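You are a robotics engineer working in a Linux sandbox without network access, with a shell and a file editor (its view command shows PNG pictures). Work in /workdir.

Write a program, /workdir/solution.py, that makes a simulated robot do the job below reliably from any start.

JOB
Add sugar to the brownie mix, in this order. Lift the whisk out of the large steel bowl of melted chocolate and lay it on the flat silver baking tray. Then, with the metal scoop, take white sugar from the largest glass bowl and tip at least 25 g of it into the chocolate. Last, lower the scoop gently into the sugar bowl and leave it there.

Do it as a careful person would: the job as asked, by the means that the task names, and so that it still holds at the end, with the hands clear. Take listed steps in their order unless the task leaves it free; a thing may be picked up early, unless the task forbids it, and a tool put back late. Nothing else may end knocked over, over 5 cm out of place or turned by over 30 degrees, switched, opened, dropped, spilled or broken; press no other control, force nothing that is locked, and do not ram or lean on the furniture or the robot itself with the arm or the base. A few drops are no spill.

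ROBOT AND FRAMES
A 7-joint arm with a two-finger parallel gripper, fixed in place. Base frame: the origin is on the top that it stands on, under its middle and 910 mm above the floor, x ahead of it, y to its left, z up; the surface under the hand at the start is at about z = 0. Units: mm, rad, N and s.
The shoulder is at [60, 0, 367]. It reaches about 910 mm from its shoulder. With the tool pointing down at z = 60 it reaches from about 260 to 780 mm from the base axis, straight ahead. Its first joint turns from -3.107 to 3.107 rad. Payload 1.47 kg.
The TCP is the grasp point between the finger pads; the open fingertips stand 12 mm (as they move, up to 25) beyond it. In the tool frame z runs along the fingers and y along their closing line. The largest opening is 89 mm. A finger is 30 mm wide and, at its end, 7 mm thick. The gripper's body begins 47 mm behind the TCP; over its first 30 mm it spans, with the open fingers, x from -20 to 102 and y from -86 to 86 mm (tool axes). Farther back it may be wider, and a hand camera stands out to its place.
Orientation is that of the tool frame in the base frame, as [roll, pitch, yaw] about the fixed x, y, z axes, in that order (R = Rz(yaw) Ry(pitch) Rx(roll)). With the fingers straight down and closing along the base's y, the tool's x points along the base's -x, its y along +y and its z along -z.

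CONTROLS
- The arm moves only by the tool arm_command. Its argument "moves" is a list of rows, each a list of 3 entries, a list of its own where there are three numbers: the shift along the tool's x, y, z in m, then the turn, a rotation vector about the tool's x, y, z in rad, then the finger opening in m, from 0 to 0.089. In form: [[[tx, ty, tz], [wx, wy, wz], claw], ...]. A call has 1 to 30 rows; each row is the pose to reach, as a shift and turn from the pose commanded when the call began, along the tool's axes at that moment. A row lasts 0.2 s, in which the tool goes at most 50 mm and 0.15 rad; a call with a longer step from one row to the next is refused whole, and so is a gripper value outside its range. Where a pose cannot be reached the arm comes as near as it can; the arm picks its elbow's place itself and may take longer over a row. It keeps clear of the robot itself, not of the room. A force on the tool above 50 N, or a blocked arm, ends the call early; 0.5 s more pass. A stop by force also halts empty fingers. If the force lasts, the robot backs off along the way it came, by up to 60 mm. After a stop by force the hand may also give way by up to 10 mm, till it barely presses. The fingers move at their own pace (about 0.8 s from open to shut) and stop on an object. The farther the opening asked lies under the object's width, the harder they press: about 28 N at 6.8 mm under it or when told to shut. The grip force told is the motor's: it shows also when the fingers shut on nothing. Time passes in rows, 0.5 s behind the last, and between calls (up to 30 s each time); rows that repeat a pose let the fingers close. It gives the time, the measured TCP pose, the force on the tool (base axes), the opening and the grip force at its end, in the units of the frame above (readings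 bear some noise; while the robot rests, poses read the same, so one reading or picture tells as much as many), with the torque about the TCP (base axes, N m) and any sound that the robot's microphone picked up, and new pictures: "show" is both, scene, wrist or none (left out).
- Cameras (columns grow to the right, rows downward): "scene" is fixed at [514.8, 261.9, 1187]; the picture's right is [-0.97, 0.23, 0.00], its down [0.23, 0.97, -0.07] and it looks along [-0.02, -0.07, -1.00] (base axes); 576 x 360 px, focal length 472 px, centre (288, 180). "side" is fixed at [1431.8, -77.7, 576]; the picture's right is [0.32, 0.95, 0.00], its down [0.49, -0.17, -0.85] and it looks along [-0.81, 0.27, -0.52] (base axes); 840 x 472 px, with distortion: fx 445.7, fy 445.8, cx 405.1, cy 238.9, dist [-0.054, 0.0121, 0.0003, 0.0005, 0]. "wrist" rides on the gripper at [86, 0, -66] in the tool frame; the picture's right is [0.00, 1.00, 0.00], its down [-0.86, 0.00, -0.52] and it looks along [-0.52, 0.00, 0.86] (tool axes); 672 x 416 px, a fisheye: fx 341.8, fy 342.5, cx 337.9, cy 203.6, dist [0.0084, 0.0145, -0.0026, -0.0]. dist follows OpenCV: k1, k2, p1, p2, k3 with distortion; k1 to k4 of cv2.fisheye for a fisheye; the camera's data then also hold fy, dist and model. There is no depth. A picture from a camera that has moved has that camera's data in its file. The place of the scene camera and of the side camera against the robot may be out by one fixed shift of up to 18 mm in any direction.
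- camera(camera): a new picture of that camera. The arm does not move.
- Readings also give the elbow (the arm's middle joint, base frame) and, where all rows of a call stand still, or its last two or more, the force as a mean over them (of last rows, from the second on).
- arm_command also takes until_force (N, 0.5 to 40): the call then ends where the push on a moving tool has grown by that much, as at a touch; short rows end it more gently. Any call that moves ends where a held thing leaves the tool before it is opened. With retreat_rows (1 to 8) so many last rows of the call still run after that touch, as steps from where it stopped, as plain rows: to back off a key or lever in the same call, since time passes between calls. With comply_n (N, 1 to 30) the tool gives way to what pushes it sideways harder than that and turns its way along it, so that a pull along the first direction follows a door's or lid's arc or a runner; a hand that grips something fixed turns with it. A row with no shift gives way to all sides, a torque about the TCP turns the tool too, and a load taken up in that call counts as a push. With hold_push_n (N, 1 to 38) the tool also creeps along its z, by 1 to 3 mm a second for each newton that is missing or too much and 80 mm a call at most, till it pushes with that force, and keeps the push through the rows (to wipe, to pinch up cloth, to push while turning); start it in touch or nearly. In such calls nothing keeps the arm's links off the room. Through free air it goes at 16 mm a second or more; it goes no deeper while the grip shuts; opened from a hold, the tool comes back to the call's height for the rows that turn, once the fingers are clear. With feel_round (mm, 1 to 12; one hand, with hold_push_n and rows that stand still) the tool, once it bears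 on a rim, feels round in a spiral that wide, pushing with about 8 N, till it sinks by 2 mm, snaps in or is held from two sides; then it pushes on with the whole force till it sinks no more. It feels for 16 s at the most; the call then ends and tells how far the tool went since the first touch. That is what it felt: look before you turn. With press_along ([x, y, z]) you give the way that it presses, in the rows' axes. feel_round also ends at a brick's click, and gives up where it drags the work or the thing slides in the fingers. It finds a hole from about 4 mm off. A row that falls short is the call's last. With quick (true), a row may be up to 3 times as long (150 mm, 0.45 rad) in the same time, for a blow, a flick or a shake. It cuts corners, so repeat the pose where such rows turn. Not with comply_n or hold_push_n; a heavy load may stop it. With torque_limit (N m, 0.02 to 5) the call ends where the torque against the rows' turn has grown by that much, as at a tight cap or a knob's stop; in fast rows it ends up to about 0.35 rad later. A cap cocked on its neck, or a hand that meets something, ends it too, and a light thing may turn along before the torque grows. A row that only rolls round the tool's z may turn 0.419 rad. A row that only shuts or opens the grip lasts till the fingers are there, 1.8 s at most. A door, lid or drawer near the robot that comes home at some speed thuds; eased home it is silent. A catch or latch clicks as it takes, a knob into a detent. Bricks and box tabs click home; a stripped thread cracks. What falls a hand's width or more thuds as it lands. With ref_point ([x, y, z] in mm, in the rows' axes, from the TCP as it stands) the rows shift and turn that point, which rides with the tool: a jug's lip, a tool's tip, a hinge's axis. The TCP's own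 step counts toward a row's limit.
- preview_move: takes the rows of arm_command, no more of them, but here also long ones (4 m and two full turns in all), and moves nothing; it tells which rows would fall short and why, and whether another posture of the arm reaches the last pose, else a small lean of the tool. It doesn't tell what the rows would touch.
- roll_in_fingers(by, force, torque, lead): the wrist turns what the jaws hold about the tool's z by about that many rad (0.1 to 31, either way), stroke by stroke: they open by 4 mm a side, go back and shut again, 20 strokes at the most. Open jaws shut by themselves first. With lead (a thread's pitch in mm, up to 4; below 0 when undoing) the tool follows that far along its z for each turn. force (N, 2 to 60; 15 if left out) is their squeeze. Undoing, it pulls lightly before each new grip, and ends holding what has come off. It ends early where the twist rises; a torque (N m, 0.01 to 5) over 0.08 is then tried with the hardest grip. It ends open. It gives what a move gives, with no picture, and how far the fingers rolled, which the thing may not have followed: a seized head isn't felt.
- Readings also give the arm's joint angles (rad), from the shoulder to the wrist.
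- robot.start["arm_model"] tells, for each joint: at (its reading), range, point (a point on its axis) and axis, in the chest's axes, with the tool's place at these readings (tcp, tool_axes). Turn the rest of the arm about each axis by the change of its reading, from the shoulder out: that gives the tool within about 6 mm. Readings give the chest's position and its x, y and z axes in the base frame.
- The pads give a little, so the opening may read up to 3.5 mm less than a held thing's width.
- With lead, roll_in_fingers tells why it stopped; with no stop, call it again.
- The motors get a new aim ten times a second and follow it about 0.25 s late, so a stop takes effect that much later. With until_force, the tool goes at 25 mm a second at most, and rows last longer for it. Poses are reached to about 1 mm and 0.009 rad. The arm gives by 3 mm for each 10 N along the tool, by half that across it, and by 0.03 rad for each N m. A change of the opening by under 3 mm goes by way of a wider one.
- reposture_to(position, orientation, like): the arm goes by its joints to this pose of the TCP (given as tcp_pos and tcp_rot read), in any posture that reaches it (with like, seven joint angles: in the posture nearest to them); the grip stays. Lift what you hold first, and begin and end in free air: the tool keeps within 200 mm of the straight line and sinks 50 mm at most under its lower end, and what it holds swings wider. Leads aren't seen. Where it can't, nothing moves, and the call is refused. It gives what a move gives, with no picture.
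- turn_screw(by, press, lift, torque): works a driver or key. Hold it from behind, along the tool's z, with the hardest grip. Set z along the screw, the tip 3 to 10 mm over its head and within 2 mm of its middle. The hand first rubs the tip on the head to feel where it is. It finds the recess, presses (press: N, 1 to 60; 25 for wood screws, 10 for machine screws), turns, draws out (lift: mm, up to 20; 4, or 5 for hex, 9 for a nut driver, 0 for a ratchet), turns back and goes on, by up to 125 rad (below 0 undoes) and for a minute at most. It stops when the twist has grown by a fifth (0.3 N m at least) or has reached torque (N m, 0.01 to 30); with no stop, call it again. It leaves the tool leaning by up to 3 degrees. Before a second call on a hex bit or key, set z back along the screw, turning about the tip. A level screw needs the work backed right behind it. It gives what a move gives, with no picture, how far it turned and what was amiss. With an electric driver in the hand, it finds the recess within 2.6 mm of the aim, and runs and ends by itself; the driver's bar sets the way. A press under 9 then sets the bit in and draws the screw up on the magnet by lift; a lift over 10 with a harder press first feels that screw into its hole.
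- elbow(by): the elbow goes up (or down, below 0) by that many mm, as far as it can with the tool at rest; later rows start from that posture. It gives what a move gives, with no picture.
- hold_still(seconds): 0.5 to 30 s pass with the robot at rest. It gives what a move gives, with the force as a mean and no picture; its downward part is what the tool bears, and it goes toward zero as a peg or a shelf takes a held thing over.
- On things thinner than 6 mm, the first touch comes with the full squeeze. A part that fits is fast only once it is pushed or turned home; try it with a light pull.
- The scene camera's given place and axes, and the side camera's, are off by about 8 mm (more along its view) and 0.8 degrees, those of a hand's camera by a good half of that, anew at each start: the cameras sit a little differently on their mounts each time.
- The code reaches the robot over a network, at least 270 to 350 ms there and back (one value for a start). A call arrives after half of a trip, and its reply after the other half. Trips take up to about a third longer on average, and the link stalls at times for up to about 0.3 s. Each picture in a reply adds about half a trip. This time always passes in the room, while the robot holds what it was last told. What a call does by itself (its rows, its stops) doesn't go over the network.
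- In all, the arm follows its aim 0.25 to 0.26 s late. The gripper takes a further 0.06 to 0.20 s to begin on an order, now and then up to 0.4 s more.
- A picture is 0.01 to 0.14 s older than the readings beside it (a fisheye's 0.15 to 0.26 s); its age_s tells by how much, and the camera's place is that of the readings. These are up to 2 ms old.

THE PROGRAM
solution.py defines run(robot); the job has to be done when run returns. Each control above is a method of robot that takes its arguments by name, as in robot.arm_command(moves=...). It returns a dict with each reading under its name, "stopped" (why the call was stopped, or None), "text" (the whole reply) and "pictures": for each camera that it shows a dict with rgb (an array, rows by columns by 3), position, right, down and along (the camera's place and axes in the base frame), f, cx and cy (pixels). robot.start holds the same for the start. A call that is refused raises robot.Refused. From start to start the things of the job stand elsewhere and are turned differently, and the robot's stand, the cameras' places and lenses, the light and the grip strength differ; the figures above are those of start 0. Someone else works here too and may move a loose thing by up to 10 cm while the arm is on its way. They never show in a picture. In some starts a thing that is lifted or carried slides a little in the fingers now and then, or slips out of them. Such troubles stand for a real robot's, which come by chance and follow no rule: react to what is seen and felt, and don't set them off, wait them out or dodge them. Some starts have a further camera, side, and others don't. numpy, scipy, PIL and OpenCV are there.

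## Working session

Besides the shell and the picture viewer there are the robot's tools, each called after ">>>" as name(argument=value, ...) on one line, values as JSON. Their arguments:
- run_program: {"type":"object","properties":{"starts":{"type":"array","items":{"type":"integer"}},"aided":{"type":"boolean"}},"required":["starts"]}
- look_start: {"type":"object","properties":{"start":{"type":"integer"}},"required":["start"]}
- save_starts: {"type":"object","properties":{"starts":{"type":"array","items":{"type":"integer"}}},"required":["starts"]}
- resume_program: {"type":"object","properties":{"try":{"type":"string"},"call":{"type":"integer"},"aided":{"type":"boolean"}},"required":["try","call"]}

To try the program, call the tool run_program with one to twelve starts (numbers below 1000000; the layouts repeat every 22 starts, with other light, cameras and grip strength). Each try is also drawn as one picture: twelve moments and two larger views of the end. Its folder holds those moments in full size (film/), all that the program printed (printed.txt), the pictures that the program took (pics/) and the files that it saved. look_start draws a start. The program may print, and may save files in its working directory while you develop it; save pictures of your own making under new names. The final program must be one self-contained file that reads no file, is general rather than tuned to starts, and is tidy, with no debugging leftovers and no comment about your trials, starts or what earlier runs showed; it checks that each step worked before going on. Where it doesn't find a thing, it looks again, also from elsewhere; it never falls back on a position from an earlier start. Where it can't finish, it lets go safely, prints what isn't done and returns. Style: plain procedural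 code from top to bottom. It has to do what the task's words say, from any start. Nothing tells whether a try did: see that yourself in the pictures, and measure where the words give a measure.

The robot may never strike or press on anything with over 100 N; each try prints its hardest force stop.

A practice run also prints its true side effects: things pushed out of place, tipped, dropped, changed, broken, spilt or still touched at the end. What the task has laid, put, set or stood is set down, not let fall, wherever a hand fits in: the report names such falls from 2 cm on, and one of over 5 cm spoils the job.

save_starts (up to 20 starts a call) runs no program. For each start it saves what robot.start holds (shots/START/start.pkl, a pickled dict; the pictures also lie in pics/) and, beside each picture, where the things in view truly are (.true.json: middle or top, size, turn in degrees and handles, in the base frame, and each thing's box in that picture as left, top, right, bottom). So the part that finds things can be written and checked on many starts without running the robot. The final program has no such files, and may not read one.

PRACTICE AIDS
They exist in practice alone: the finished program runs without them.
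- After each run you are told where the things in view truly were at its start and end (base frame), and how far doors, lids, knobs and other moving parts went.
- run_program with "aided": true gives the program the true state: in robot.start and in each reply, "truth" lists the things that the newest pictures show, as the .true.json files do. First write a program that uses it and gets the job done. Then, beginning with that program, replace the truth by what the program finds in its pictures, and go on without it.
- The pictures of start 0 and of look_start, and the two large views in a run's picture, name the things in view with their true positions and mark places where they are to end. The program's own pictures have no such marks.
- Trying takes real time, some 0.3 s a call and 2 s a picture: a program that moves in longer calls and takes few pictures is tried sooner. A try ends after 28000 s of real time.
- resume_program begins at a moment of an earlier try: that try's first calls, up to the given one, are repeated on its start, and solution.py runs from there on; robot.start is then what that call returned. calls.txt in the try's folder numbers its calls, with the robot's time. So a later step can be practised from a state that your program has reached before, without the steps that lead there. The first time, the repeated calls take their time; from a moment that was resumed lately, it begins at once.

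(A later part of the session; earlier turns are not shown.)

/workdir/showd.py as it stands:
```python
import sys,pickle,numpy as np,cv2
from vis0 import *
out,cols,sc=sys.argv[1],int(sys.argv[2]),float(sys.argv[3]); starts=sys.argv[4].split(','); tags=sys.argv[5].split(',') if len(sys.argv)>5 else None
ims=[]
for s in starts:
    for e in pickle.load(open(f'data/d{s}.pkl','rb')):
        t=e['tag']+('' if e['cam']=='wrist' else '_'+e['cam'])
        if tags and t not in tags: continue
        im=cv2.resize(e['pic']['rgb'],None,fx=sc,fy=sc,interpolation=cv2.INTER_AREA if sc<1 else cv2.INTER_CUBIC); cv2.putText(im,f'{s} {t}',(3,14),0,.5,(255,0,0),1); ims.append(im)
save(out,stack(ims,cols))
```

>>> run_program(starts=[0,4,6,7,8,9,10,11,12,13,14,15], aided=true)

```text
start 0: the program ran to its end; ended at 81 s after 49 calls; force stops 0; side effects: scoop is still touched; picture: runs/010_start0/film.png
truly, at the start (base frame, mm): steel balloon whisk middle [733.0, 229.0, 90.0], turned 140.0 degrees; baking sheet top [886.0, -20.0, 4.0], turned 0.0 degrees; flour scoop middle [381.0, -51.0, 21.0], turned 174.0 degrees; large glass bowl of sugar middle [278.0, 157.0, 53.0], turned 95.0 degrees; large steel mixing bowl middle [682.0, 283.0, 53.0], turned 0.0 degrees; sugar bowl top [278.0, 157.0, 5.0], turned 95.0 degrees
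truly, at the end (base frame, mm): steel balloon whisk middle [886.0, -21.0, 29.0], turned 25.0 degrees; baking sheet top [886.0, -20.0, 4.0], turned 0.0 degrees; flour scoop middle [654.0, 196.0, 173.0], turned -74.0 degrees; large glass bowl of sugar middle [278.0, 157.0, 53.0], turned 95.0 degrees; large steel mixing bowl middle [682.0, 283.0, 53.0], turned 0.0 degrees; sugar bowl top [278.0, 157.0, 5.0], turned 95.0 degrees; baking tray middle [886.0, -20.0, 9.0], turned 0.0 degrees; egg middle [620.0, 581.0, 39.0], turned 1.0 degrees
looked t=6.7 real 13 [647.2 265.2 358.3] F [0.4, 0.5, 0.0] op 88.4 0.1  
at t=17.6 real 26 [806.5 163.8 142.5] F [0.5, -0.3, 0.0] op 88.4 0.0  
grip t=20.2 real 53 [806.8 163.9 142.2] F [-0.4, 0.3, -0.7] op 25.2 28.0  
lift t=22.6 real 163 [783.3 168.4 277.6] F [0.5, -0.2, -1.4] op 25.1 27.7  
    whisk in hand [ 0.55 -0.76  0.76] 25.1
above t=27.6 real 179 [767.1 -67.5 175.9] F [0.0, 0.4, -1.1] op 25.1 27.8  
    whisk in hand [ 0.24  0.86 -0.36] 25.1
    whisk in hand [  16.53   -8.64 -124.2 ] 25.1
down t=33.4 real 195 [785.5 -68.9  32.2] F [0.3, -0.9, -0.1] op 25.1 27.6 stopped in row 9: the force on the tool changed by as much as was asked; the commanded pose now lies on the row's line, as far along as the tool got 
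{'name': 'steel balloon whisk', 'centre': [886.0, -21.0, 29.0], 'size': [325.0, 70.0, 69.0], 'yaw': 25.0, 'tilt': 23, 'foot_top_z': [-29.0, 86.0], 'c': array([886., -21.,  29.])}
sugar t=47.6 real 227 [246.4 134.1 358.4] F [-1.0, 0.0, 0.3] op 88.8 0.0  
   MOVED scoop [381. -51.  21.] [432. -70.  21.] 174.0 175.0 1 tcp [331.1 -46.9  78.8]
down t=63.4 real 257 [383.5 -64.3  28.4] F [0.1, 0.1, -0.6] op 38.4 0.0  
grip t=68.1 real 267 [401.  -68.4  27.6] F [0.8, -0.5, -0.3] op 18.0 28.4  
    scoop off [0.04 2.35 0.09] tilt 1 yaw 176.0 vs 175 18.0
    scoop off [ 0.82  2.48 -0.38] tilt 1 yaw -53.0 vs -54 18.0
hs t=73.8 real 283 [299.  127.7 211.5] F [-0.7, 0.1, -1.1] op 18.0 28.1  
    scoop off [-0.08  2.32  0.42] tilt 1 yaw -53.0 vs -54 18.0
    scoop off [0.11 2.9  0.2 ] tilt 1 yaw -74.0 vs -75 18.0
hsteel t=80.3 real 302 [666.1 159.8 179.8] F [0.2, -1.0, -1.6] op 18.0 28.1

start 4: the program ran to its end; ended at 73 s after 44 calls; force stops 0; side effects: none; picture: runs/010_start4/film.png
truly, at the start (base frame, mm): steel balloon whisk middle [696.0, 251.0, 90.0], turned 140.0 degrees; baking sheet top [850.0, 2.0, 4.0], turned 0.0 degrees; flour scoop middle [428.0, -21.0, 21.0], turned 0.0 degrees; large glass bowl of sugar middle [288.0, 235.0, 53.0], turned 84.0 degrees; large steel mixing bowl middle [645.0, 305.0, 53.0], turned 0.0 degrees; sugar bowl top [288.0, 235.0, 5.0], turned 84.0 degrees
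truly, at the end (base frame, mm): steel balloon whisk middle [851.0, 1.0, 29.0], turned 26.0 degrees; baking sheet top [850.0, 2.0, 4.0], turned 0.0 degrees; flour scoop middle [424.0, -24.0, 21.0], turned 2.0 degrees; large glass bowl of sugar middle [288.0, 235.0, 53.0], turned 84.0 degrees; large steel mixing bowl middle [645.0, 305.0, 53.0], turned 0.0 degrees; sugar bowl top [288.0, 235.0, 5.0], turned 84.0 degrees; egg middle [560.0, 631.0, 39.0], turned -1.0 degrees; egg middle [620.0, 631.0, 39.0], turned 1.0 degrees; small glass bowl of cocoa middle [375.0, 607.0, 28.0], turned 0.0 degrees; white egg tray middle [590.0, 660.0, 11.0], turned 0.0 degrees; egg middle [560.0, 690.0, 39.0], turned 0.0 degrees; ramekin middle [765.0, 597.0, 23.0], turned 0.0 degrees; egg middle [620.0, 691.0, 39.0], turned -1.0 degrees; lid middle [765.0, 717.0, 95.0], turned 8.0 degrees; spice jar middle [765.0, 717.0, 50.0], turned 8.0 degrees; glass bowl of flour middle [180.0, 592.0, 43.0], turned 0.0 degrees
looked t=5.3 real 14 [608.8 287.4 358.5] F [-0.6, -0.3, -0.9] op 88.7 0.0  
at t=16.1 real 26 [773.6 185.3 145.9] F [0.1, 0.2, 0.0] op 88.7 0.0  
grip t=19.2 real 64 [772.6 185.3 145.1] F [0.4, 1.2, 1.5] op 25.1 27.7  
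lift t=21.4 real 203 [748.  188.9 276.2] F [0.1, 0.1, -1.9] op 25.1 27.6  
    whisk in hand [1.11 0.79 0.18] 25.1
above t=26.2 real 270 [727.5 -49.5 176.1] F [0.2, -0.3, -0.4] op 25.1 27.3  
    whisk in hand [1.4  0.1  0.71] 25.1
    whisk in hand [  14.02   -7.03 -121.88] 25.1
down t=31.8 real 285 [747.  -49.3  32.1] F [0.1, -0.4, -0.6] op 25.1 28.0 stopped in row 10: the force on the tool changed by as much as was asked; the commanded pose now lies on the row's line, as far along as the tool got 
{'name': 'steel balloon whisk', 'centre': [851.0, 1.0, 29.0], 'size': [325.0, 70.0, 69.0], 'yaw': 26.0, 'tilt': 23, 'foot_top_z': [-29.0, 86.0], 'c': array([851.,   1.,  29.])}
sugar t=45.3 real 309 [260.7 207.2 358.2] F [0.0, -0.3, 0.6] op 88.8 0.1  
down t=56.9 real 324 [477.6 -22.8  27.8] F [0.4, -0.6, -0.9] op 37.5 0.0  
grip t=61.2 real 330 [458.6 -20.2  28.6] F [0.0, 1.2, 0.0] op 18.5 28.0  
    scoop off [   4.2     2.23 -132.6 ] tilt 0 yaw 2.0 vs -0 0.0
    scoop off [ 277.19  -90.63 -182.62] tilt 0 yaw 2.0 vs 136 0.0
hs t=67.8 real 341 [262.3 259.9 211.1] F [-0.3, -0.6, -0.5] op 0.0 21.8  
    scoop off [ 216.29 -282.05 -196.07] tilt 0 yaw 2.0 vs 136 0.0
    scoop off [ 204.49 -331.82 -150.26] tilt 0 yaw 2.0 vs 127 0.0
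hsteel t=72.7 real 352 [540.4 368.6 180.6] F [0.2, -0.3, -0.5] op 0.0 23.0

start 6: the program ran to its end; ended at 73 s after 44 calls; force stops 0; side effects: scoop is still touched; picture: runs/010_start6/film.png
truly, at the start (base frame, mm): steel balloon whisk middle [696.0, 302.0, 90.0], turned 140.0 degrees; baking sheet top [850.0, 53.0, 4.0], turned 0.0 degrees; flour scoop middle [449.0, 62.0, 21.0], turned 27.0 degrees; large glass bowl of sugar middle [292.0, 325.0, 53.0], turned 8.0 degrees; large steel mixing bowl middle [645.0, 356.0, 53.0], turned 0.0 degrees; sugar bowl top [292.0, 325.0, 5.0], turned 8.0 degrees
truly, at the end (base frame, mm): steel balloon whisk middle [849.0, 55.0, 29.0], turned 26.0 degrees; baking sheet top [850.0, 53.0, 4.0], turned 0.0 degrees; flour scoop middle [563.0, 386.0, 175.0], turned 132.0 degrees; large glass bowl of sugar middle [292.0, 325.0, 53.0], turned 8.0 degrees; large steel mixing bowl middle [645.0, 356.0, 53.0], turned 0.0 degrees; egg middle [560.0, 631.0, 39.0], turned -1.0 degrees; egg middle [620.0, 631.0, 39.0], turned 1.0 degrees; white egg tray middle [590.0, 660.0, 11.0], turned 0.0 degrees; egg middle [560.0, 690.0, 39.0], turned 0.0 degrees; egg middle [620.0, 691.0, 39.0], turned -1.0 degrees; small glass bowl of cocoa middle [375.0, 658.0, 28.0], turned 0.0 degrees; ramekin middle [765.0, 648.0, 23.0], turned 0.0 degrees; lid middle [765.0, 768.0, 95.0], turned 8.0 degrees; spice jar middle [765.0, 768.0, 50.0], turned 8.0 degrees; glass bowl of flour middle [180.0, 643.0, 43.0], turned 0.0 degrees
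truly, parts that move: right bench cupboard door turns from 0 (shut) to 108 (open) degrees: 0 at the start, 0 to 0 on the way, 0 at the end; stand mixer beater turns from 0 (shut) to 180 (open) degrees: 0 at the start, 0 to 0 on the way, 0 at the end
looked t=6.2 real 11 [610.8 336.8 358.8] F [-0.8, 0.7, -0.3] op 88.6 0.0  
at t=17.7 real 27 [772.4 234.7 143.9] F [-0.1, 0.7, 0.1] op 88.6 0.1  
grip t=20.2 real 49 [772.9 234.5 144.1] F [1.2, 0.9, 0.0] op 25.5 28.0  
lift t=22.5 real 199 [747.3 240.3 276.4] F [0.1, -0.4, -1.2] op 25.5 28.3  
    whisk in hand [-0.36 -0.44  0.44] 25.5
above t=27.4 real 231 [727.1   2.1 176. ] F [0.1, 0.6, -2.1] op 25.5 28.7  
    whisk in hand [-0.9  -0.99  5.1 ] 25.5
    whisk in hand [  14.64   -8.5  -118.5 ] 24.6
down t=33.0 real 246 [745.2   3.   32.1] F [0.5, -0.4, 0.3] op 24.6 27.6 stopped in row 9: the force on the tool changed by as much as was asked; the commanded pose now lies on the row's line, as far along as the tool got 
{'name': 'steel balloon whisk', 'centre': [849.0, 55.0, 29.0], 'size': [325.0, 70.0, 69.0], 'yaw': 26.0, 'tilt': 23, 'foot_top_z': [-29.0, 86.0], 'c': array([849.,  55.,  29.])}
sugar t=46.9 real 275 [268.6 293.4 358.5] F [0.5, 0.3, -0.8] op 88.8 0.0  
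down t=57.5 real 292 [491.9  84.4  27.7] F [-0.3, -0.4, 0.3] op 37.5 0.0  
grip t=62.2 real 301 [476.5  75.7  27.3] F [0.1, 0.0, 0.5] op 18.3 27.8  
    scoop off [ 0.02  2.94 -0.19] tilt 3 yaw 28.0 vs 27 18.3
    scoop off [1.27 2.53 0.43] tilt 2 yaw 146.0 vs 144 18.3
hs t=67.4 real 316 [261.4 346.2 211.6] F [-1.3, -0.3, -0.3] op 18.3 27.7  
    scoop off [-0.43  2.18 -0.46] tilt 0 yaw 145.0 vs 144 18.1
    scoop off [ 0.97  1.76 -0.19] tilt 5 yaw 132.0 vs 132 18.1
hsteel t=72.8 real 332 [536.4 413.2 182. ] F [-0.7, 0.8, -2.0] op 18.1 28.2

start 7: the program ran to its end; ended at 77 s after 44 calls; force stops 0; side effects: scoop is still touched; picture: runs/010_start7/film.png
truly, at the start (base frame, mm): steel balloon whisk middle [721.0, 279.0, 90.0], turned 140.0 degrees; baking sheet top [874.0, 30.0, 4.0], turned 0.0 degrees; flour scoop middle [500.0, -50.0, 21.0], turned 179.0 degrees; large glass bowl of sugar middle [353.0, 220.0, 53.0], turned 176.0 degrees; large steel mixing bowl middle [670.0, 333.0, 53.0], turned 0.0 degrees; sugar bowl top [353.0, 220.0, 5.0], turned 176.0 degrees
truly, at the end (base frame, mm): steel balloon whisk middle [874.0, 29.0, 29.0], turned 26.0 degrees; baking sheet top [874.0, 30.0, 4.0], turned 0.0 degrees; flour scoop middle [649.0, 244.0, 176.0], turned -70.0 degrees; large glass bowl of sugar middle [353.0, 220.0, 53.0], turned 176.0 degrees; large steel mixing bowl middle [670.0, 333.0, 53.0], turned 0.0 degrees; sugar bowl top [353.0, 220.0, 5.0], turned 176.0 degrees; baking tray middle [874.0, 30.0, 9.0], turned 0.0 degrees; egg middle [670.0, 631.0, 39.0], turned 1.0 degrees; egg middle [610.0, 631.0, 39.0], turned -1.0 degrees
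truly, parts that move: right bench cupboard door turns from 0 (shut) to 108 (open) degrees: 0 at the start, 0 to 0 on the way, 0 at the end; top left bench unit drawer slides from 0 (shut) to 475 (open) mm: 0 at the start, 0 to 0 on the way, 0 at the end; left bench cupboard door turns from 0 (shut) to 108 (open) degrees: 0 at the start, 0 to 0 on the way, 0 at the end
looked t=6.7 real 12 [636.6 312.6 358.3] F [0.2, -1.6, -0.1] op 89.2 0.1  
at t=18.5 real 26 [799.3 213.1 145.3] F [0.2, -0.7, -0.4] op 89.2 0.0  
grip t=21.1 real 50 [799.3 213.  145.5] F [-0.7, 0.7, 0.0] op 25.3 24.0  
lift t=23.4 real 204 [773.  214.8 274.8] F [0.2, -0.5, -2.2] op 25.3 24.2  
    whisk in hand [-0.67  1.62  0.64] 25.3
above t=28.6 real 237 [752.  -20.9 177.2] F [-0.7, -0.2, -1.7] op 25.3 24.2  
    whisk in hand [-0.34  0.79  0.43] 25.3
    whisk in hand [  16.78   -8.37 -125.57] 25.3
down t=35.1 real 253 [770.  -21.9  32. ] F [0.3, -1.4, -0.1] op 25.3 24.2 stopped in row 9: the force on the tool changed by as much as was asked; the commanded pose now lies on the row's line, as far along as the tool got 
{'name': 'steel balloon whisk', 'centre': [874.0, 29.0, 29.0], 'size': [325.0, 70.0, 69.0], 'yaw': 26.0, 'tilt': 23, 'foot_top_z': [-29.0, 86.0], 'c': array([874.,  29.,  29.])}
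sugar t=49.1 real 284 [321.6 197.1 357.7] F [0.1, 0.8, 0.1] op 88.8 0.0  
down t=59.7 real 303 [449.1 -50.5  26.9] F [-0.4, -0.4, -1.3] op 37.5 0.0  
grip t=64.2 real 313 [468.6 -49.6  26.9] F [-0.2, -0.4, 0.7] op 18.6 23.6  
    scoop off [1.79 2.21 1.11] tilt 4 yaw -180.0 vs 179 18.6
    scoop off [0.43 2.14 0.57] tilt 4 yaw -52.0 vs -53 18.6
hs t=70.0 real 329 [374.1 191.3 211.5] F [0.2, 0.2, -1.2] op 18.6 24.1  
    scoop off [-0.42  3.34  1.13] tilt 4 yaw -52.0 vs -53 18.6
    scoop off [ 0.35  2.23 -0.2 ] tilt 4 yaw -70.0 vs -71 18.6
hsteel t=76.0 real 345 [663.  209.3 183.2] F [-0.2, 0.6, -1.3] op 18.6 24.0

start 8: the program ran to its end; ended at 75 s after 44 calls; force stops 0; side effects: scoop is still touched; picture: runs/010_start8/film.png
truly, at the start (base frame, mm): steel balloon whisk middle [734.0, 229.0, 90.0], turned 140.0 degrees; baking sheet top [888.0, -20.0, 4.0], turned 0.0 degrees; flour scoop middle [435.0, -99.0, 21.0], turned -158.0 degrees; large glass bowl of sugar middle [320.0, 206.0, 53.0], turned 21.0 degrees; large steel mixing bowl middle [683.0, 283.0, 53.0], turned 0.0 degrees; sugar bowl top [320.0, 206.0, 5.0], turned 21.0 degrees
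truly, at the end (base frame, mm): steel balloon whisk middle [888.0, -22.0, 29.0], turned 26.0 degrees; baking sheet top [888.0, -20.0, 4.0], turned 0.0 degrees; flour scoop middle [657.0, 196.0, 175.0], turned -75.0 degrees; large glass bowl of sugar middle [320.0, 206.0, 53.0], turned 21.0 degrees; large steel mixing bowl middle [683.0, 283.0, 53.0], turned 0.0 degrees; baking tray middle [888.0, -20.0, 9.0], turned 0.0 degrees; egg middle [620.0, 581.0, 39.0], turned 1.0 degrees
truly, parts that move: right bench cupboard door turns from 0 (shut) to 108 (open) degrees: 0 at the start, 0 to 0 on the way, 0 at the end; top left bench unit drawer slides from 0 (shut) to 475 (open) mm: 0 at the start, 0 to 0 on the way, 0 at the end; left bench cupboard door turns from 0 (shut) to 108 (open) degrees: 0 at the start, 0 to 0 on the way, 0 at the end
looked t=6.6 real 15 [647.6 265.8 359. ] F [1.1, -0.4, -0.6] op 89.1 0.0  
at t=18.4 real 32 [813.4 161.7 147.4] F [-0.4, -0.2, -0.3] op 89.1 0.1  
grip t=21.7 real 71 [813.3 161.9 147.6] F [-0.1, 0.6, 2.3] op 25.3 28.1  
lift t=23.9 real 205 [785.2 167.4 271. ] F [0.0, 0.4, -2.2] op 25.3 27.8  
    whisk in hand [ 0.26  2.11 -0.95] 25.3
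above t=28.9 real 229 [764.1 -74.3 179.9] F [0.3, -0.2, -1.5] op 25.3 28.2  
    whisk in hand [-0.4   0.48  0.74] 25.3
    whisk in hand [  14.94   -6.61 -125.29] 25.3
down t=34.6 real 244 [780.9 -73.1  31.9] F [-0.3, -0.2, 0.3] op 25.3 28.0 stopped in row 10: the force on the tool changed by as much as was asked; the commanded pose now lies on the row's line, as far along as the tool got 
{'name': 'steel balloon whisk', 'centre': [888.0, -22.0, 29.0], 'size': [325.0, 70.0, 69.0], 'yaw': 26.0, 'tilt': 23, 'foot_top_z': [-29.0, 86.0], 'c': array([888., -22.,  29.])}
sugar t=48.3 real 272 [289. 182. 358.] F [0.1, -0.5, 0.1] op 88.8 0.0  
down t=58.5 real 285 [ 389.5 -114.6   27.3] F [0.5, -0.1, -0.1] op 37.8 0.1  
grip t=63.0 real 293 [ 406.9 -111.8   28.1] F [0.6, -0.8, 0.3] op 17.8 28.1  
    scoop off [ 0.62  2.34 -0.56] tilt 1 yaw -157.0 vs -158 17.8
    scoop off [ 0.25  1.87 -0.95] tilt 1 yaw -51.0 vs -51 17.8
hs t=68.3 real 305 [342.7 178.1 212.1] F [-0.9, 0.1, -1.5] op 17.8 28.3  
    scoop off [ 0.22  2.9  -0.74] tilt 0 yaw -51.0 vs -52 17.8
    scoop off [-0.78  3.19 -1.87] tilt 0 yaw -75.0 vs -76 17.8
hsteel t=74.5 real 320 [668.9 161.6 182.7] F [0.1, -0.4, -0.6] op 17.8 28.3

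start 9: the program ran to its end; ended at 76 s after 44 calls; force stops 0; side effects: scoop is still touched; picture: runs/010_start9/film.png
truly, at the start (base frame, mm): steel balloon whisk middle [718.0, 229.0, 90.0], turned 140.0 degrees; baking sheet top [871.0, -20.0, 4.0], turned 0.0 degrees; flour scoop middle [415.0, -20.0, 21.0], turned -11.0 degrees; large glass bowl of sugar middle [301.0, 244.0, 53.0], turned 66.0 degrees; large steel mixing bowl middle [667.0, 283.0, 53.0], turned 0.0 degrees; sugar bowl top [301.0, 244.0, 5.0], turned 66.0 degrees; small glass bowl of cocoa middle [396.0, 585.0, 28.0], turned 0.0 degrees; egg middle [610.0, 581.0, 39.0], turned -1.0 degrees
truly, at the end (base frame, mm): steel balloon whisk middle [871.0, -21.0, 29.0], turned 26.0 degrees; baking sheet top [871.0, -20.0, 4.0], turned 0.0 degrees; flour scoop middle [641.0, 196.0, 175.0], turned -74.0 degrees; large glass bowl of sugar middle [301.0, 244.0, 53.0], turned 66.0 degrees; large steel mixing bowl middle [667.0, 283.0, 53.0], turned 0.0 degrees; sugar bowl top [301.0, 244.0, 5.0], turned 66.0 degrees; baking tray middle [871.0, -20.0, 9.0], turned 0.0 degrees; egg middle [670.0, 581.0, 39.0], turned 1.0 degrees; egg middle [610.0, 581.0, 39.0], turned -1.0 degrees
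truly, parts that move: right bench cupboard door turns from 0 (shut) to 108 (open) degrees: 0 at the start, 0 to 0 on the way, 0 at the end; top left bench unit drawer slides from 0 (shut) to 475 (open) mm: 0 at the start, 0 to 0 on the way, 0 at the end; left bench cupboard door turns from 0 (shut) to 108 (open) degrees: 0 at the start, 0 to 0 on the way, 0 at the end
looked t=6.1 real 14 [630.9 266.7 358.1] F [0.1, 0.4, 0.3] op 88.8 0.0  
at t=16.7 real 26 [795.5 161.6 146.1] F [0.8, -0.3, -0.7] op 88.8 0.2  
grip t=19.3 real 50 [795.4 161.3 146.4] F [-0.9, -0.6, -0.3] op 25.1 24.8  
lift t=21.8 real 211 [769.8 168.2 276.3] F [-0.4, 0.8, -1.4] op 25.1 24.9  
    whisk in hand [ 0.28 -0.25 -0.  ] 25.1
above t=26.8 real 238 [747.  -71.7 177.6] F [-0.1, 0.3, -0.9] op 25.1 24.7  
    whisk in hand [-0.87  0.21  0.68] 25.1
    whisk in hand [  13.86   -8.14 -122.37] 25.1
down t=32.9 real 254 [765.3 -71.9  32. ] F [-0.3, 0.7, -0.1] op 25.1 25.1 stopped in row 9: the force on the tool changed by as much as was asked; the commanded pose now lies on the row's line, as far along as the tool got 
{'name': 'steel balloon whisk', 'centre': [871.0, -21.0, 29.0], 'size': [325.0, 70.0, 69.0], 'yaw': 26.0, 'tilt': 23, 'foot_top_z': [-29.0, 86.0], 'c': array([871., -21.,  29.])}
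sugar t=47.0 real 284 [273.6 216.  358.2] F [-0.2, 0.2, -0.2] op 88.9 0.1  
down t=58.0 real 302 [463.6 -29.9  27.5] F [-0.1, 0.9, 0.8] op 37.6 0.2  
grip t=62.5 real 311 [445.7 -25.4  27.9] F [0.2, 0.1, -0.1] op 18.4 24.8  
    scoop off [ 0.04  2.8  -0.5 ] tilt 3 yaw -10.0 vs -11 18.4
    scoop off [ 0.22  2.86 -0.36] tilt 3 yaw -43.0 vs -45 18.4
hs t=68.0 real 327 [326.5 218.9 211.4] F [1.1, -0.5, -1.4] op 18.4 24.8  
    scoop off [-0.41  3.49 -0.17] tilt 2 yaw -43.0 vs -45 18.4
    scoop off [0.46 2.74 0.03] tilt 3 yaw -74.0 vs -75 18.4
hsteel t=74.8 real 345 [653.3 160.5 181.9] F [0.0, 0.9, -1.8] op 18.4 24.9

start 10: the program ran to its end; ended at 69 s after 44 calls; force stops 0; side effects: scoop is still touched; something was spilt; picture: runs/010_start10/film.png
truly, at the start (base frame, mm): steel balloon whisk middle [696.0, 248.0, 90.0], turned 140.0 degrees; baking sheet top [850.0, -1.0, 4.0], turned 0.0 degrees; flour scoop middle [403.0, 70.0, 21.0], turned -177.0 degrees; large glass bowl of sugar middle [288.0, 269.0, 53.0], turned 90.0 degrees; large steel mixing bowl middle [645.0, 302.0, 53.0], turned 0.0 degrees; sugar bowl top [288.0, 269.0, 5.0], turned 90.0 degrees; glass bowl of flour middle [180.0, 589.0, 43.0], turned 0.0 degrees; stand mixer speed dial middle [-47.0, 690.0, 288.0], turned to 0.0 degrees (shut 0.0, open 120.0); stand mixer head middle [-120.0, 616.0, 286.0], turned to -0.0 degrees (shut 0.0, open 50.0); small glass bowl of cocoa middle [375.0, 604.0, 28.0], turned 0.0 degrees; stand mixer beater middle [-120.0, 535.0, 131.0], turned to 0.0 degrees (shut 0.0, open 180.0); mixer bowl middle [-102.0, 535.0, 116.0], turned 0.0 degrees; stand mixer plug middle [65.0, 788.0, 180.0], turned 0.0 degrees
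truly, at the end (base frame, mm): steel balloon whisk middle [850.0, -1.0, 29.0], turned 26.0 degrees; baking sheet top [850.0, -1.0, 4.0], turned 0.0 degrees; flour scoop middle [564.0, 336.0, 174.0], turned 129.0 degrees; large glass bowl of sugar middle [288.0, 269.0, 53.0], turned 90.0 degrees; large steel mixing bowl middle [645.0, 302.0, 53.0], turned 0.0 degrees; sugar bowl top [288.0, 269.0, 5.0], turned 90.0 degrees; egg middle [560.0, 631.0, 39.0], turned -1.0 degrees; egg middle [620.0, 631.0, 39.0], turned 1.0 degrees; small glass bowl of cocoa middle [375.0, 604.0, 28.0], turned 0.0 degrees; white egg tray middle [590.0, 660.0, 11.0], turned 0.0 degrees; egg middle [560.0, 690.0, 39.0], turned 0.0 degrees; ramekin middle [765.0, 594.0, 23.0], turned 0.0 degrees; egg middle [620.0, 691.0, 39.0], turned -1.0 degrees; lid middle [765.0, 714.0, 95.0], turned 8.0 degrees; spice jar middle [765.0, 714.0, 50.0], turned 8.0 degrees; glass bowl of flour middle [180.0, 589.0, 43.0], turned 0.0 degrees
truly, parts that move: stand mixer speed dial turns from 0 (shut) to 120 (open) degrees: 0 at the start, 0 to 0 on the way, 0 at the end; stand mixer head turns from 0 (shut) to 50 (open) degrees: -0 at the start, -0 to -0 on the way, -0 at the end; stand mixer beater turns from 0 (shut) to 180 (open) degrees: 0 at the start, 0 to 0 on the way, 0 at the end; right bench cupboard door turns from 0 (shut) to 108 (open) degrees: 0 at the start, 0 to 0 on the way, 0 at the end; top left bench unit drawer slides from 0 (shut) to 475 (open) mm: 0 at the start, 0 to 0 on the way, 0 at the end
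looked t=5.8 real 14 [610.6 283.3 358.8] F [0.2, -0.4, -0.3] op 88.9 0.1  
at t=16.5 real 27 [774.4 181.8 146.9] F [-0.2, -0.5, -0.9] op 88.9 0.0  
grip t=19.0 real 64 [774.2 181.6 146.5] F [0.1, 0.1, -0.1] op 25.2 28.0  
lift t=21.3 real 179 [749.3 187.5 275.5] F [-0.5, 0.1, -0.9] op 25.2 28.8  
    whisk in hand [-0.52  0.67 -0.15] 25.2
above t=26.2 real 219 [722.7 -53.8 177.9] F [0.3, -0.3, -1.1] op 25.2 28.2  
    whisk in hand [-0.15  0.43  1.54] 25.2
    whisk in hand [  12.12   -8.3  -124.61] 25.2
down t=31.8 real 241 [745.  -52.3  32.1] F [0.6, -0.5, -0.5] op 25.2 28.0 stopped in row 9: the force on the tool changed by as much as was asked; the commanded pose now lies on the row's line, as far along as the tool got 
{'name': 'steel balloon whisk', 'centre': [850.0, -1.0, 29.0], 'size': [325.0, 70.0, 69.0], 'yaw': 26.0, 'tilt': 23, 'foot_top_z': [-29.0, 86.0], 'c': array([850.,  -1.,  29.])}
sugar t=45.7 real 287 [261.6 239.3 358.6] F [0.0, -0.7, 0.2] op 88.7 0.1  
down t=54.1 real 310 [353.7  65.6  27.4] F [1.1, 0.0, 0.4] op 37.9 0.1  
grip t=58.4 real 324 [371.8  68.4  27.3] F [0.4, -1.0, 0.1] op 18.4 27.7  
    scoop off [0.58 2.3  0.21] tilt 4 yaw -176.0 vs -177 18.4
    scoop off [ 1.31  2.52 -0.46] tilt 3 yaw 141.0 vs 140 18.4
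hs t=63.8 real 344 [260.  292.7 211.3] F [0.7, 0.7, -0.6] op 18.4 27.9  
    scoop off [-0.53  2.76  0.18] tilt 4 yaw 141.0 vs 139 18.4
    scoop off [ 0.71  1.14 -0.58] tilt 3 yaw 129.0 vs 127 18.4
hsteel t=68.8 real 363 [540.2 365.3 181.5] F [-0.7, 0.9, -1.2] op 18.4 27.7

start 11: the program ran to its end; ended at 73 s after 44 calls; force stops 0; side effects: scoop is still touched; whisk doesn't lie flat; picture: runs/010_start11/film.png
truly, at the start (base frame, mm): steel balloon whisk middle [746.0, 200.0, 90.0], turned 140.0 degrees; baking sheet top [900.0, -49.0, 4.0], turned 0.0 degrees; flour scoop middle [520.0, -92.0, 21.0], turned 8.0 degrees; large glass bowl of sugar middle [310.0, 184.0, 53.0], turned -55.0 degrees; large steel mixing bowl middle [695.0, 254.0, 53.0], turned 0.0 degrees; sugar bowl top [310.0, 184.0, 5.0], turned -55.0 degrees; small glass bowl of cocoa middle [425.0, 556.0, 28.0], turned 0.0 degrees; glass bowl of flour middle [230.0, 541.0, 43.0], turned 0.0 degrees
truly, at the end (base frame, mm): steel balloon whisk middle [745.0, 207.0, 87.0], turned 134.0 degrees; baking sheet top [900.0, -49.0, 4.0], turned 0.0 degrees; flour scoop middle [620.0, 296.0, 176.0], turned 123.0 degrees; large glass bowl of sugar middle [310.0, 184.0, 53.0], turned -55.0 degrees; large steel mixing bowl middle [695.0, 254.0, 53.0], turned 0.0 degrees; sugar bowl top [310.0, 184.0, 5.0], turned -55.0 degrees; egg middle [610.0, 581.0, 39.0], turned -1.0 degrees; egg middle [670.0, 581.0, 39.0], turned 1.0 degrees; small glass bowl of cocoa middle [425.0, 556.0, 28.0], turned 0.0 degrees; white egg tray middle [640.0, 610.0, 11.0], turned 0.0 degrees; egg middle [610.0, 640.0, 39.0], turned 0.0 degrees; ramekin middle [815.0, 546.0,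 23.0], turned 0.0 degrees; egg middle [670.0, 641.0, 39.0], turned -1.0 degrees; lid middle [815.0, 666.0, 95.0], turned 8.0 degrees; spice jar middle [815.0, 666.0, 50.0], turned 8.0 degrees; glass bowl of flour middle [230.0, 541.0, 43.0], turned 0.0 degrees
truly, parts that move: right bench cupboard door turns from 0 (shut) to 108 (open) degrees: 0 at the start, 0 to 0 on the way, 0 at the end; left bench cupboard door turns from 0 (shut) to 108 (open) degrees: 0 at the start, 0 to 0 on the way, 0 at the end; top left bench unit drawer slides from 0 (shut) to 475 (open) mm: 0 at the start, 0 to 0 on the way, 0 at the end
looked t=5.7 real 14 [658.1 240.3 358.9] F [-0.3, -0.2, 0.1] op 88.8 0.0  
at t=17.6 real 28 [821.5 133.9 144.2] F [0.1, 0.0, -0.8] op 88.8 0.0  
grip t=20.1 real 62 [822. 134. 145.] F [-0.5, -0.1, -0.1] op 25.2 27.5  
lift t=22.6 real 139 [802.2 139.9 267.2] F [-1.2, 0.2, 2.9] op 0.1 22.0 stopped in row 7: the held thing left the tool; the commanded pose is now the measured one 
    whisk in hand [ 19.49 -13.37 124.05] 0.1
above t=27.5 real 151 [ 775.4 -100.1  174.4] F [-1.1, -0.1, -1.3] op 0.1 21.5  
    whisk in hand [ -31.28 -289.62   84.63] 0.1
    whisk in hand [ -14.64 -297.03  -38.15] 0.1
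down t=33.2 real 165 [798.1 -99.1  31.6] F [1.0, -0.5, 0.8] op 0.1 20.9 stopped in row 9: the force on the tool changed by as much as was asked; the commanded pose now lies on the row's line, as far along as the tool got 
{'name': 'steel balloon whisk', 'centre': [745.0, 207.0, 87.0], 'size': [325.0, 70.0, 69.0], 'yaw': 134.0, 'tilt': 43, 'foot_top_z': [-27.0, 200.0], 'c': array([745., 207.,  87.])}
sugar t=47.1 real 194 [278.1 161.  358.4] F [-0.1, -0.5, -0.1] op 88.8 0.1  
down t=57.8 real 212 [568.6 -86.3  29. ] F [-1.0, 0.3, 0.6] op 38.6 0.1  
grip t=62.2 real 222 [550.3 -88.   26.7] F [0.1, 0.4, 0.6] op 17.7 26.7  
    scoop off [0.16 2.82 0.78] tilt 3 yaw 9.0 vs 8 17.7
    scoop off [1.04 2.82 1.43] tilt 0 yaw 127.0 vs 126 17.7
hs t=67.5 real 237 [288.2 213.  211.5] F [0.4, 0.8, -0.7] op 17.7 26.9  
    scoop off [-0.03  1.52  0.91] tilt 0 yaw 127.0 vs 126 17.7
    scoop off [0.38 3.58 0.37] tilt 1 yaw 123.0 vs 122 17.7
hsteel t=72.6 real 254 [598.2 325.8 182.8] F [0.2, 0.2, 0.0] op 17.7 26.9

start 12: the program ran to its end; ended at 75 s after 49 calls; force stops 0; side effects: scoop is still touched; picture: runs/010_start12/film.png
truly, at the start (base frame, mm): steel balloon whisk middle [723.0, 279.0, 90.0], turned 140.0 degrees; baking sheet top [876.0, 30.0, 4.0], turned 0.0 degrees; flour scoop middle [476.0, -29.0, 21.0], turned 96.0 degrees; large glass bowl of sugar middle [373.0, 289.0, 53.0], turned 180.0 degrees; large steel mixing bowl middle [672.0, 333.0, 53.0], turned 0.0 degrees; sugar bowl top [373.0, 289.0, 5.0], turned 180.0 degrees; glass bowl of flour middle [206.0, 620.0, 43.0], turned 0.0 degrees; small glass bowl of cocoa middle [401.0, 635.0, 28.0], turned 0.0 degrees; egg middle [560.0, 631.0, 39.0], turned -1.0 degrees
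truly, at the end (base frame, mm): steel balloon whisk middle [877.0, 30.0, 29.0], turned 26.0 degrees; baking sheet top [876.0, 30.0, 4.0], turned 0.0 degrees; flour scoop middle [592.0, 365.0, 175.0], turned 130.0 degrees; large glass bowl of sugar middle [373.0, 289.0, 53.0], turned 180.0 degrees; large steel mixing bowl middle [672.0, 333.0, 53.0], turned 0.0 degrees; sugar bowl top [373.0, 289.0, 5.0], turned 180.0 degrees; egg middle [560.0, 631.0, 39.0], turned -1.0 degrees; egg middle [620.0, 631.0, 39.0], turned 1.0 degrees; white egg tray middle [590.0, 660.0, 11.0], turned 0.0 degrees; egg middle [560.0, 690.0, 39.0], turned 0.0 degrees; small glass bowl of cocoa middle [401.0, 635.0, 28.0], turned 0.0 degrees; egg middle [620.0, 691.0, 39.0], turned -1.0 degrees; ramekin middle [791.0, 625.0, 23.0], turned 0.0 degrees; lid middle [791.0, 745.0, 95.0], turned 8.0 degrees; spice jar middle [791.0, 745.0, 50.0], turned 8.0 degrees; glass bowl of flour middle [206.0, 620.0, 43.0], turned 0.0 degrees
truly, parts that move: right bench cupboard door turns from 0 (shut) to 108 (open) degrees: 0 at the start, 0 to 0 on the way, 0 at the end; top left bench unit drawer slides from 0 (shut) to 475 (open) mm: 0 at the start, 0 to 0 on the way, 0 at the end
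looked t=5.5 real 14 [636.6 316.3 358.1] F [-0.4, 0.8, 0.4] op 88.7 0.0  
at t=15.8 real 29 [800.7 212.1 147.1] F [-0.2, -0.5, -0.5] op 88.7 0.0  
grip t=18.2 real 61 [800.4 211.8 146.6] F [-0.1, -0.2, -0.6] op 25.4 28.1  
lift t=20.6 real 208 [774.6 217.4 275.2] F [0.4, 0.4, -1.3] op 25.4 27.4  
    whisk in hand [ 0.39 -0.24  0.46] 25.4
above t=25.4 real 225 [751.6 -21.8 179.7] F [-0.1, -0.7, -0.6] op 25.4 28.2  
    whisk in hand [ 0.45 -1.    1.42] 25.4
    whisk in hand [  15.68   -8.7  -125.25] 25.4
down t=31.6 real 239 [771.7 -21.3  32.3] F [0.3, -0.1, -0.5] op 25.4 27.6 stopped in row 9: the force on the tool changed by as much as was asked; the commanded pose now lies on the row's line, as far along as the tool got 
{'name': 'steel balloon whisk', 'centre': [877.0, 30.0, 29.0], 'size': [325.0, 70.0, 69.0], 'yaw': 26.0, 'tilt': 23, 'foot_top_z': [-29.0, 86.0], 'c': array([877.,  30.,  29.])}
sugar t=45.1 real 268 [344.1 262.7 358.2] F [-0.3, -0.3, 0.3] op 88.8 0.1  
   MOVED scoop [476. -29.  21.] [397.  -5.  21.] 96.0 111.0 1 tcp [471.9  20.1  77.7]
down t=59.9 real 297 [379.8  40.   27.3] F [-0.3, 0.5, -0.4] op 37.6 0.0  
grip t=64.4 real 306 [385.4  23.5  27.3] F [-0.2, 0.2, 0.6] op 18.0 27.9  
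    scoop off [0.5  2.9  0.79] tilt 1 yaw 112.0 vs 111 18.0
    scoop off [ 0.84  2.56 -0.13] tilt 5 yaw 133.0 vs 133 18.0
hs t=69.3 real 319 [348.5 316.1 211.2] F [0.4, 0.3, -1.2] op 18.0 27.8  
    scoop off [ 0.95  1.71 -0.13] tilt 5 yaw 133.0 vs 133 18.0
    scoop off [ 0.38  2.5  -0.29] tilt 5 yaw 130.0 vs 129 18.0
hsteel t=74.6 real 332 [566.5 393.5 182.1] F [0.3, 0.2, -0.8] op 18.0 28.0

start 13: the program ran to its end; ended at 72 s after 44 calls; force stops 0; side effects: scoop is still touched; picture: runs/010_start13/film.png
truly, at the start (base frame, mm): steel balloon whisk middle [643.0, 229.0, 90.0], turned 140.0 degrees; baking sheet top [797.0, -20.0, 4.0], turned 0.0 degrees; flour scoop middle [419.0, -87.0, 21.0], turned 74.0 degrees; large glass bowl of sugar middle [274.0, 215.0, 53.0], turned -76.0 degrees; large steel mixing bowl middle [592.0, 283.0, 53.0], turned 0.0 degrees; sugar bowl top [274.0, 215.0, 5.0], turned -76.0 degrees
truly, at the end (base frame, mm): steel balloon whisk middle [798.0, -21.0, 29.0], turned 27.0 degrees; baking sheet top [797.0, -20.0, 4.0], turned 0.0 degrees; flour scoop middle [513.0, 319.0, 177.0], turned 130.0 degrees; large glass bowl of sugar middle [274.0, 215.0, 53.0], turned -76.0 degrees; large steel mixing bowl middle [592.0, 283.0, 53.0], turned 0.0 degrees; sugar bowl top [274.0, 215.0, 5.0], turned -76.0 degrees; egg middle [560.0, 581.0, 39.0], turned -1.0 degrees; egg middle [620.0, 581.0, 39.0], turned 1.0 degrees; small glass bowl of cocoa middle [322.0, 585.0, 28.0], turned 0.0 degrees; white egg tray middle [590.0, 610.0, 11.0], turned 0.0 degrees; egg middle [560.0, 640.0, 39.0], turned 0.0 degrees; egg middle [620.0, 641.0, 39.0], turned -1.0 degrees; ramekin middle [712.0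, 575.0, 23.0], turned 0.0 degrees; lid middle [712.0, 695.0, 95.0], turned 8.0 degrees; spice jar middle [712.0, 695.0, 50.0], turned 8.0 degrees; glass bowl of flour middle [127.0, 570.0, 43.0], turned 0.0 degrees
truly, parts that move: right bench cupboard door turns from 0 (shut) to 108 (open) degrees: 0 at the start, 0 to 0 on the way, 0 at the end; top left bench unit drawer slides from 0 (shut) to 475 (open) mm: 0 at the start, 0 to 0 on the way, 0 at the end; left bench cupboard door turns from 0 (shut) to 108 (open) degrees: 0 at the start, 0 to 0 on the way, 0 at the end; stand mixer beater turns from 0 (shut) to 180 (open) degrees: 0 at the start, 0 to 0 on the way, 0 at the end
looked t=5.9 real 15 [555.9 265.3 358.4] F [0.0, 0.8, 0.2] op 88.6 0.0  
at t=16.3 real 31 [722.  162.2 147.4] F [-0.3, 0.5, 0.4] op 88.6 0.0  
grip t=19.3 real 68 [722.4 163.1 147.1] F [-0.3, 0.7, 0.9] op 25.3 27.4  
lift t=21.5 real 213 [693.1 166.1 274.8] F [0.4, 0.4, -0.7] op 25.3 26.6  
    whisk in hand [-0.17  1.45  0.85] 25.3
above t=26.6 real 227 [671.6 -73.1 177.5] F [1.1, -0.4, -0.5] op 25.3 27.0  
    whisk in hand [-4.48  1.28 15.68] 25.3
    whisk in hand [   9.1    -6.14 -109.66] 25.3
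down t=32.7 real 243 [693.  -75.3  32.2] F [1.3, 0.4, 0.0] op 25.3 27.6 stopped in row 10: the force on the tool changed by as much as was asked; the commanded pose now lies on the row's line, as far along as the tool got 
{'name': 'steel balloon whisk', 'centre': [798.0, -21.0, 29.0], 'size': [325.0, 70.0, 69.0], 'yaw': 27.0, 'tilt': 23, 'foot_top_z': [-29.0, 86.0], 'c': array([798., -21.,  29.])}
sugar t=46.8 real 272 [245.6 187.5 358.1] F [0.6, 0.1, -0.2] op 88.8 0.1  
down t=56.4 real 287 [431.9 -38.9  28.4] F [-0.9, 0.2, -0.6] op 38.6 0.1  
grip t=61.0 real 296 [428.5 -57.   26.2] F [0.9, 0.3, -0.1] op 18.7 27.3  
    scoop off [-0.05  4.27  1.89] tilt 4 yaw 76.0 vs 74 18.7
    scoop off [0.13 2.86 1.4 ] tilt 4 yaw 136.0 vs 135 18.7
hs t=66.2 real 310 [247.7 240.2 211.6] F [0.0, -0.1, -0.8] op 18.7 27.0  
    scoop off [-0.44  2.19  1.1 ] tilt 4 yaw 136.0 vs 135 18.7
    scoop off [-0.24  2.09  0.82] tilt 4 yaw 130.0 vs 128 18.7
hsteel t=71.5 real 323 [488.5 346.5 183.1] F [0.2, 0.3, -1.5] op 18.7 27.1

start 14: the program ran to its end; ended at 81 s after 49 calls; force stops 0; side effects: scoop is still touched; picture: runs/010_start14/film.png
truly, at the start (base frame, mm): steel balloon whisk middle [648.0, 279.0, 90.0], turned 140.0 degrees; baking sheet top [802.0, 30.0, 4.0], turned 0.0 degrees; flour scoop middle [331.0, -36.0, 21.0], turned -52.0 degrees; large glass bowl of sugar middle [272.0, 243.0, 53.0], turned -93.0 degrees; large steel mixing bowl middle [597.0, 333.0, 53.0], turned 0.0 degrees; sugar bowl top [272.0, 243.0, 5.0], turned -93.0 degrees
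truly, at the end (base frame, mm): steel balloon whisk middle [802.0, 30.0, 29.0], turned 26.0 degrees; baking sheet top [802.0, 30.0, 4.0], turned 0.0 degrees; flour scoop middle [580.0, 245.0, 174.0], turned -67.0 degrees; large glass bowl of sugar middle [272.0, 243.0, 53.0], turned -93.0 degrees; large steel mixing bowl middle [597.0, 333.0, 53.0], turned 0.0 degrees; sugar bowl top [272.0, 243.0, 5.0], turned -93.0 degrees; baking tray middle [802.0, 30.0, 9.0], turned 0.0 degrees; egg middle [620.0, 631.0, 39.0], turned 1.0 degrees; egg middle [560.0, 631.0, 39.0], turned -1.0 degrees
truly, parts that move: right bench cupboard door turns from 0 (shut) to 108 (open) degrees: 0 at the start, 0 to 0 on the way, 0 at the end; top left bench unit drawer slides from 0 (shut) to 475 (open) mm: 0 at the start, 0 to 0 on the way, 0 at the end; second left bench unit drawer slides from 0 (shut) to 475 (open) mm: 0 at the start, 0 to 0 on the way, 0 at the end
looked t=5.6 real 13 [562.8 313.3 358.7] F [-0.2, 0.1, 0.0] op 88.9 0.1  
at t=15.7 real 27 [725.5 212.1 147.1] F [-0.8, -0.2, -0.2] op 88.9 0.0  
grip t=18.2 real 62 [725.2 212.3 147. ] F [0.6, -0.5, -0.9] op 25.4 27.8  
lift t=20.5 real 213 [698.5 216.9 275.1] F [-0.4, -0.1, -1.2] op 25.4 28.4  
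    whisk in hand [-0.17  1.04 -0.09] 25.4
above t=25.4 real 239 [678.6 -20.1 178.6] F [0.6, 1.0, -0.9] op 25.4 28.1  
    whisk in hand [-0.72  0.62  3.79] 25.4
    whisk in hand [  15.87  -10.41 -120.73] 25.4
down t=31.5 real 256 [697.  -22.3  32.1] F [-0.3, -0.6, -0.3] op 25.4 28.2 stopped in row 10: the force on the tool changed by as much as was asked; the commanded pose now lies on the row's line, as far along as the tool got 
{'name': 'steel balloon whisk', 'centre': [802.0, 30.0, 29.0], 'size': [325.0, 70.0, 69.0], 'yaw': 26.0, 'tilt': 23, 'foot_top_z': [-29.0, 86.0], 'c': array([802.,  30.,  29.])}
sugar t=45.5 real 285 [245.4 213.9 358.2] F [0.2, -0.2, -0.4] op 88.8 0.1  
   MOVED scoop [331. -36.  21.] [286.  21.  21.] -52.0 -52.0 0 tcp [360.4 -73.8  77. ]
down t=62.4 real 315 [316.3 -16.7  25.7] F [-0.5, -0.4, 0.5] op 38.6 0.0  
grip t=66.8 real 323 [304.1  -3.7  28.2] F [0.0, -0.6, 0.3] op 18.1 27.8  
    scoop off [-0.13  2.28 -1.16] tilt 4 yaw -51.0 vs -52 18.1
    scoop off [ 0.31  2.28 -0.23] tilt 4 yaw -40.0 vs -41 18.1
hs t=72.7 real 336 [299.6 218.2 211.3] F [-0.9, 0.0, -0.7] op 18.1 27.7  
    scoop off [ 0.11  4.01 -0.69] tilt 4 yaw -40.0 vs -41 18.1
    scoop off [ 0.84  3.12 -1.42] tilt 1 yaw -67.0 vs -68 18.2
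hsteel t=80.0 real 351 [597.  211.1 182.6] F [-0.1, 0.4, -1.5] op 18.2 27.8

start 15: the program ran to its end; ended at 70 s after 44 calls; force stops 0; side effects: scoop is still touched; whisk doesn't lie flat; picture: runs/010_start15/film.png
truly, at the start (base frame, mm): steel balloon whisk middle [696.0, 245.0, 90.0], turned 140.0 degrees; baking sheet top [845.0, -66.0, 4.0], turned 2.0 degrees; flour scoop middle [373.0, 3.0, 21.0], turned -179.0 degrees; large glass bowl of sugar middle [329.0, 269.0, 53.0], turned 177.0 degrees; large steel mixing bowl middle [645.0, 299.0, 53.0], turned 0.0 degrees; sugar bowl top [329.0, 269.0, 5.0], turned 177.0 degrees; glass bowl of flour middle [180.0, 586.0, 43.0], turned 0.0 degrees; stand mixer head middle [-120.0, 566.0, 286.0], turned to -0.0 degrees (shut 0.0, open 50.0); stand mixer speed dial middle [-47.0, 640.0, 288.0], turned to 0.0 degrees (shut 0.0, open 120.0); stand mixer beater middle [-120.0, 485.0, 131.0], turned to 0.0 degrees (shut 0.0, open 180.0); mixer bowl middle [-102.0, 485.0, 116.0], turned 0.0 degrees
truly, at the end (base frame, mm): steel balloon whisk middle [704.0, 247.0, 90.0], turned 135.0 degrees; baking sheet top [845.0, -66.0, 4.0], turned 2.0 degrees; flour scoop middle [623.0, 213.0, 175.0], turned -72.0 degrees; large glass bowl of sugar middle [329.0, 269.0, 53.0], turned 177.0 degrees; large steel mixing bowl middle [645.0, 299.0, 53.0], turned 0.0 degrees; sugar bowl top [329.0, 269.0, 5.0], turned 177.0 degrees; baking tray middle [845.0, -66.0, 9.0], turned 2.0 degrees; egg middle [620.0, 581.0, 39.0], turned 1.0 degrees; egg middle [560.0, 581.0, 39.0], turned -1.0 degrees
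truly, parts that move: stand mixer head turns from 0 (shut) to 50 (open) degrees: -0 at the start, -0 to -0 on the way, -0 at the end; stand mixer speed dial turns from 0 (shut) to 120 (open) degrees: 0 at the start, 0 to 0 on the way, 0 at the end; stand mixer beater turns from 0 (shut) to 180 (open) degrees: 0 at the start, 0 to 0 on the way, 0 at the end; right bench cupboard door turns from 0 (shut) to 108 (open) degrees: 0 at the start, 0 to 0 on the way, 0 at the end; top left bench unit drawer slides from 0 (shut) to 475 (open) mm: 0 at the start, 0 to 0 on the way, 0 at the end; second left bench unit drawer slides from 0 (shut) to 475 (open) mm: 0 at the start, 0 to 0 on the way, 0 at the end
looked t=6.0 real 15 [611.  280.9 358.1] F [-0.3, -0.3, -0.9] op 89.0 0.0  
at t=16.7 real 29 [774.1 177.5 144.9] F [-0.1, 0.4, 0.6] op 89.0 0.2  
grip t=19.2 real 66 [774.2 177.6 145.3] F [0.0, 0.6, 0.7] op 25.2 27.7  
lift t=21.4 real 120 [752.8 182.7 259.1] F [0.0, -0.2, 2.3] op 0.0 21.7 stopped in row 7: the held thing left the tool; the commanded pose is now the measured one 
    whisk in hand [  5.98  -8.7  116.52] 0.0
above t=26.2 real 130 [ 717.7 -116.7  173.3] F [0.6, 0.5, -0.2] op 0.0 21.3  
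    whisk in hand [   6.69 -332.8    90.92] 0.0
    whisk in hand [  17.91 -344.54  -32.95] 0.0
down t=31.7 real 144 [ 740.6 -118.5   31.3] F [0.9, 1.2, 0.7] op 0.0 21.7 stopped in row 9: the force on the tool changed by as much as was asked; the commanded pose now lies on the row's line, as far along as the tool got 
{'name': 'steel balloon whisk', 'centre': [704.0, 247.0, 90.0], 'size': [325.0, 70.0, 69.0], 'yaw': 135.0, 'tilt': 44, 'foot_top_z': [-28.0, 207.0], 'c': array([704., 247.,  90.])}
sugar t=45.4 real 174 [301.  241.2 358.9] F [0.4, -0.2, -0.2] op 88.7 0.1  
down t=53.6 real 187 [324.8   3.1  27.4] F [1.0, 0.1, 0.5] op 37.7 0.0  
grip t=58.1 real 196 [341.3   1.4  27.4] F [-0.2, 0.5, 0.5] op 18.6 28.3  
    scoop off [0.86 2.29 0.44] tilt 4 yaw -178.0 vs -179 18.6
    scoop off [ 0.05  3.26 -0.4 ] tilt 1 yaw -44.0 vs -45 18.1
hs t=63.7 real 212 [354.5 244.1 211.4] F [0.4, -0.3, -0.3] op 18.1 27.9  
    scoop off [ 0.13  2.51 -0.23] tilt 0 yaw -44.0 vs -45 18.1
    scoop off [-0.29  2.76  0.12] tilt 0 yaw -72.0 vs -73 18.1
hsteel t=69.9 real 228 [636.4 177.7 181.8] F [-0.8, 0.7, -1.5] op 18.1 27.7
```

```bash
cd /workdir; for s in 0 4 6 7 8 9 10 11 12 13 14 15; do cp runs/010_start$s/data.pkl data/d$s.pkl; done; ls runs/010_start10 runs/010_start10/film; python3 showd.py /tmp/a.png 3 1 10 steel,wlift,wtray_scene,wlaid,survey,mid_scene
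```

```text
runs/010_start10:
calls.txt
data.pkl
film
film.png
pics
printed.txt
solution.py

runs/010_start10/film:
00_0s.png
01_6s.png
02_12s.png
03_22s.png
04_27s.png
05_34s.png
06_40s.png
07_46s.png
08_51s.png
09_64s.png
10_67s.png
11_69s.png
```

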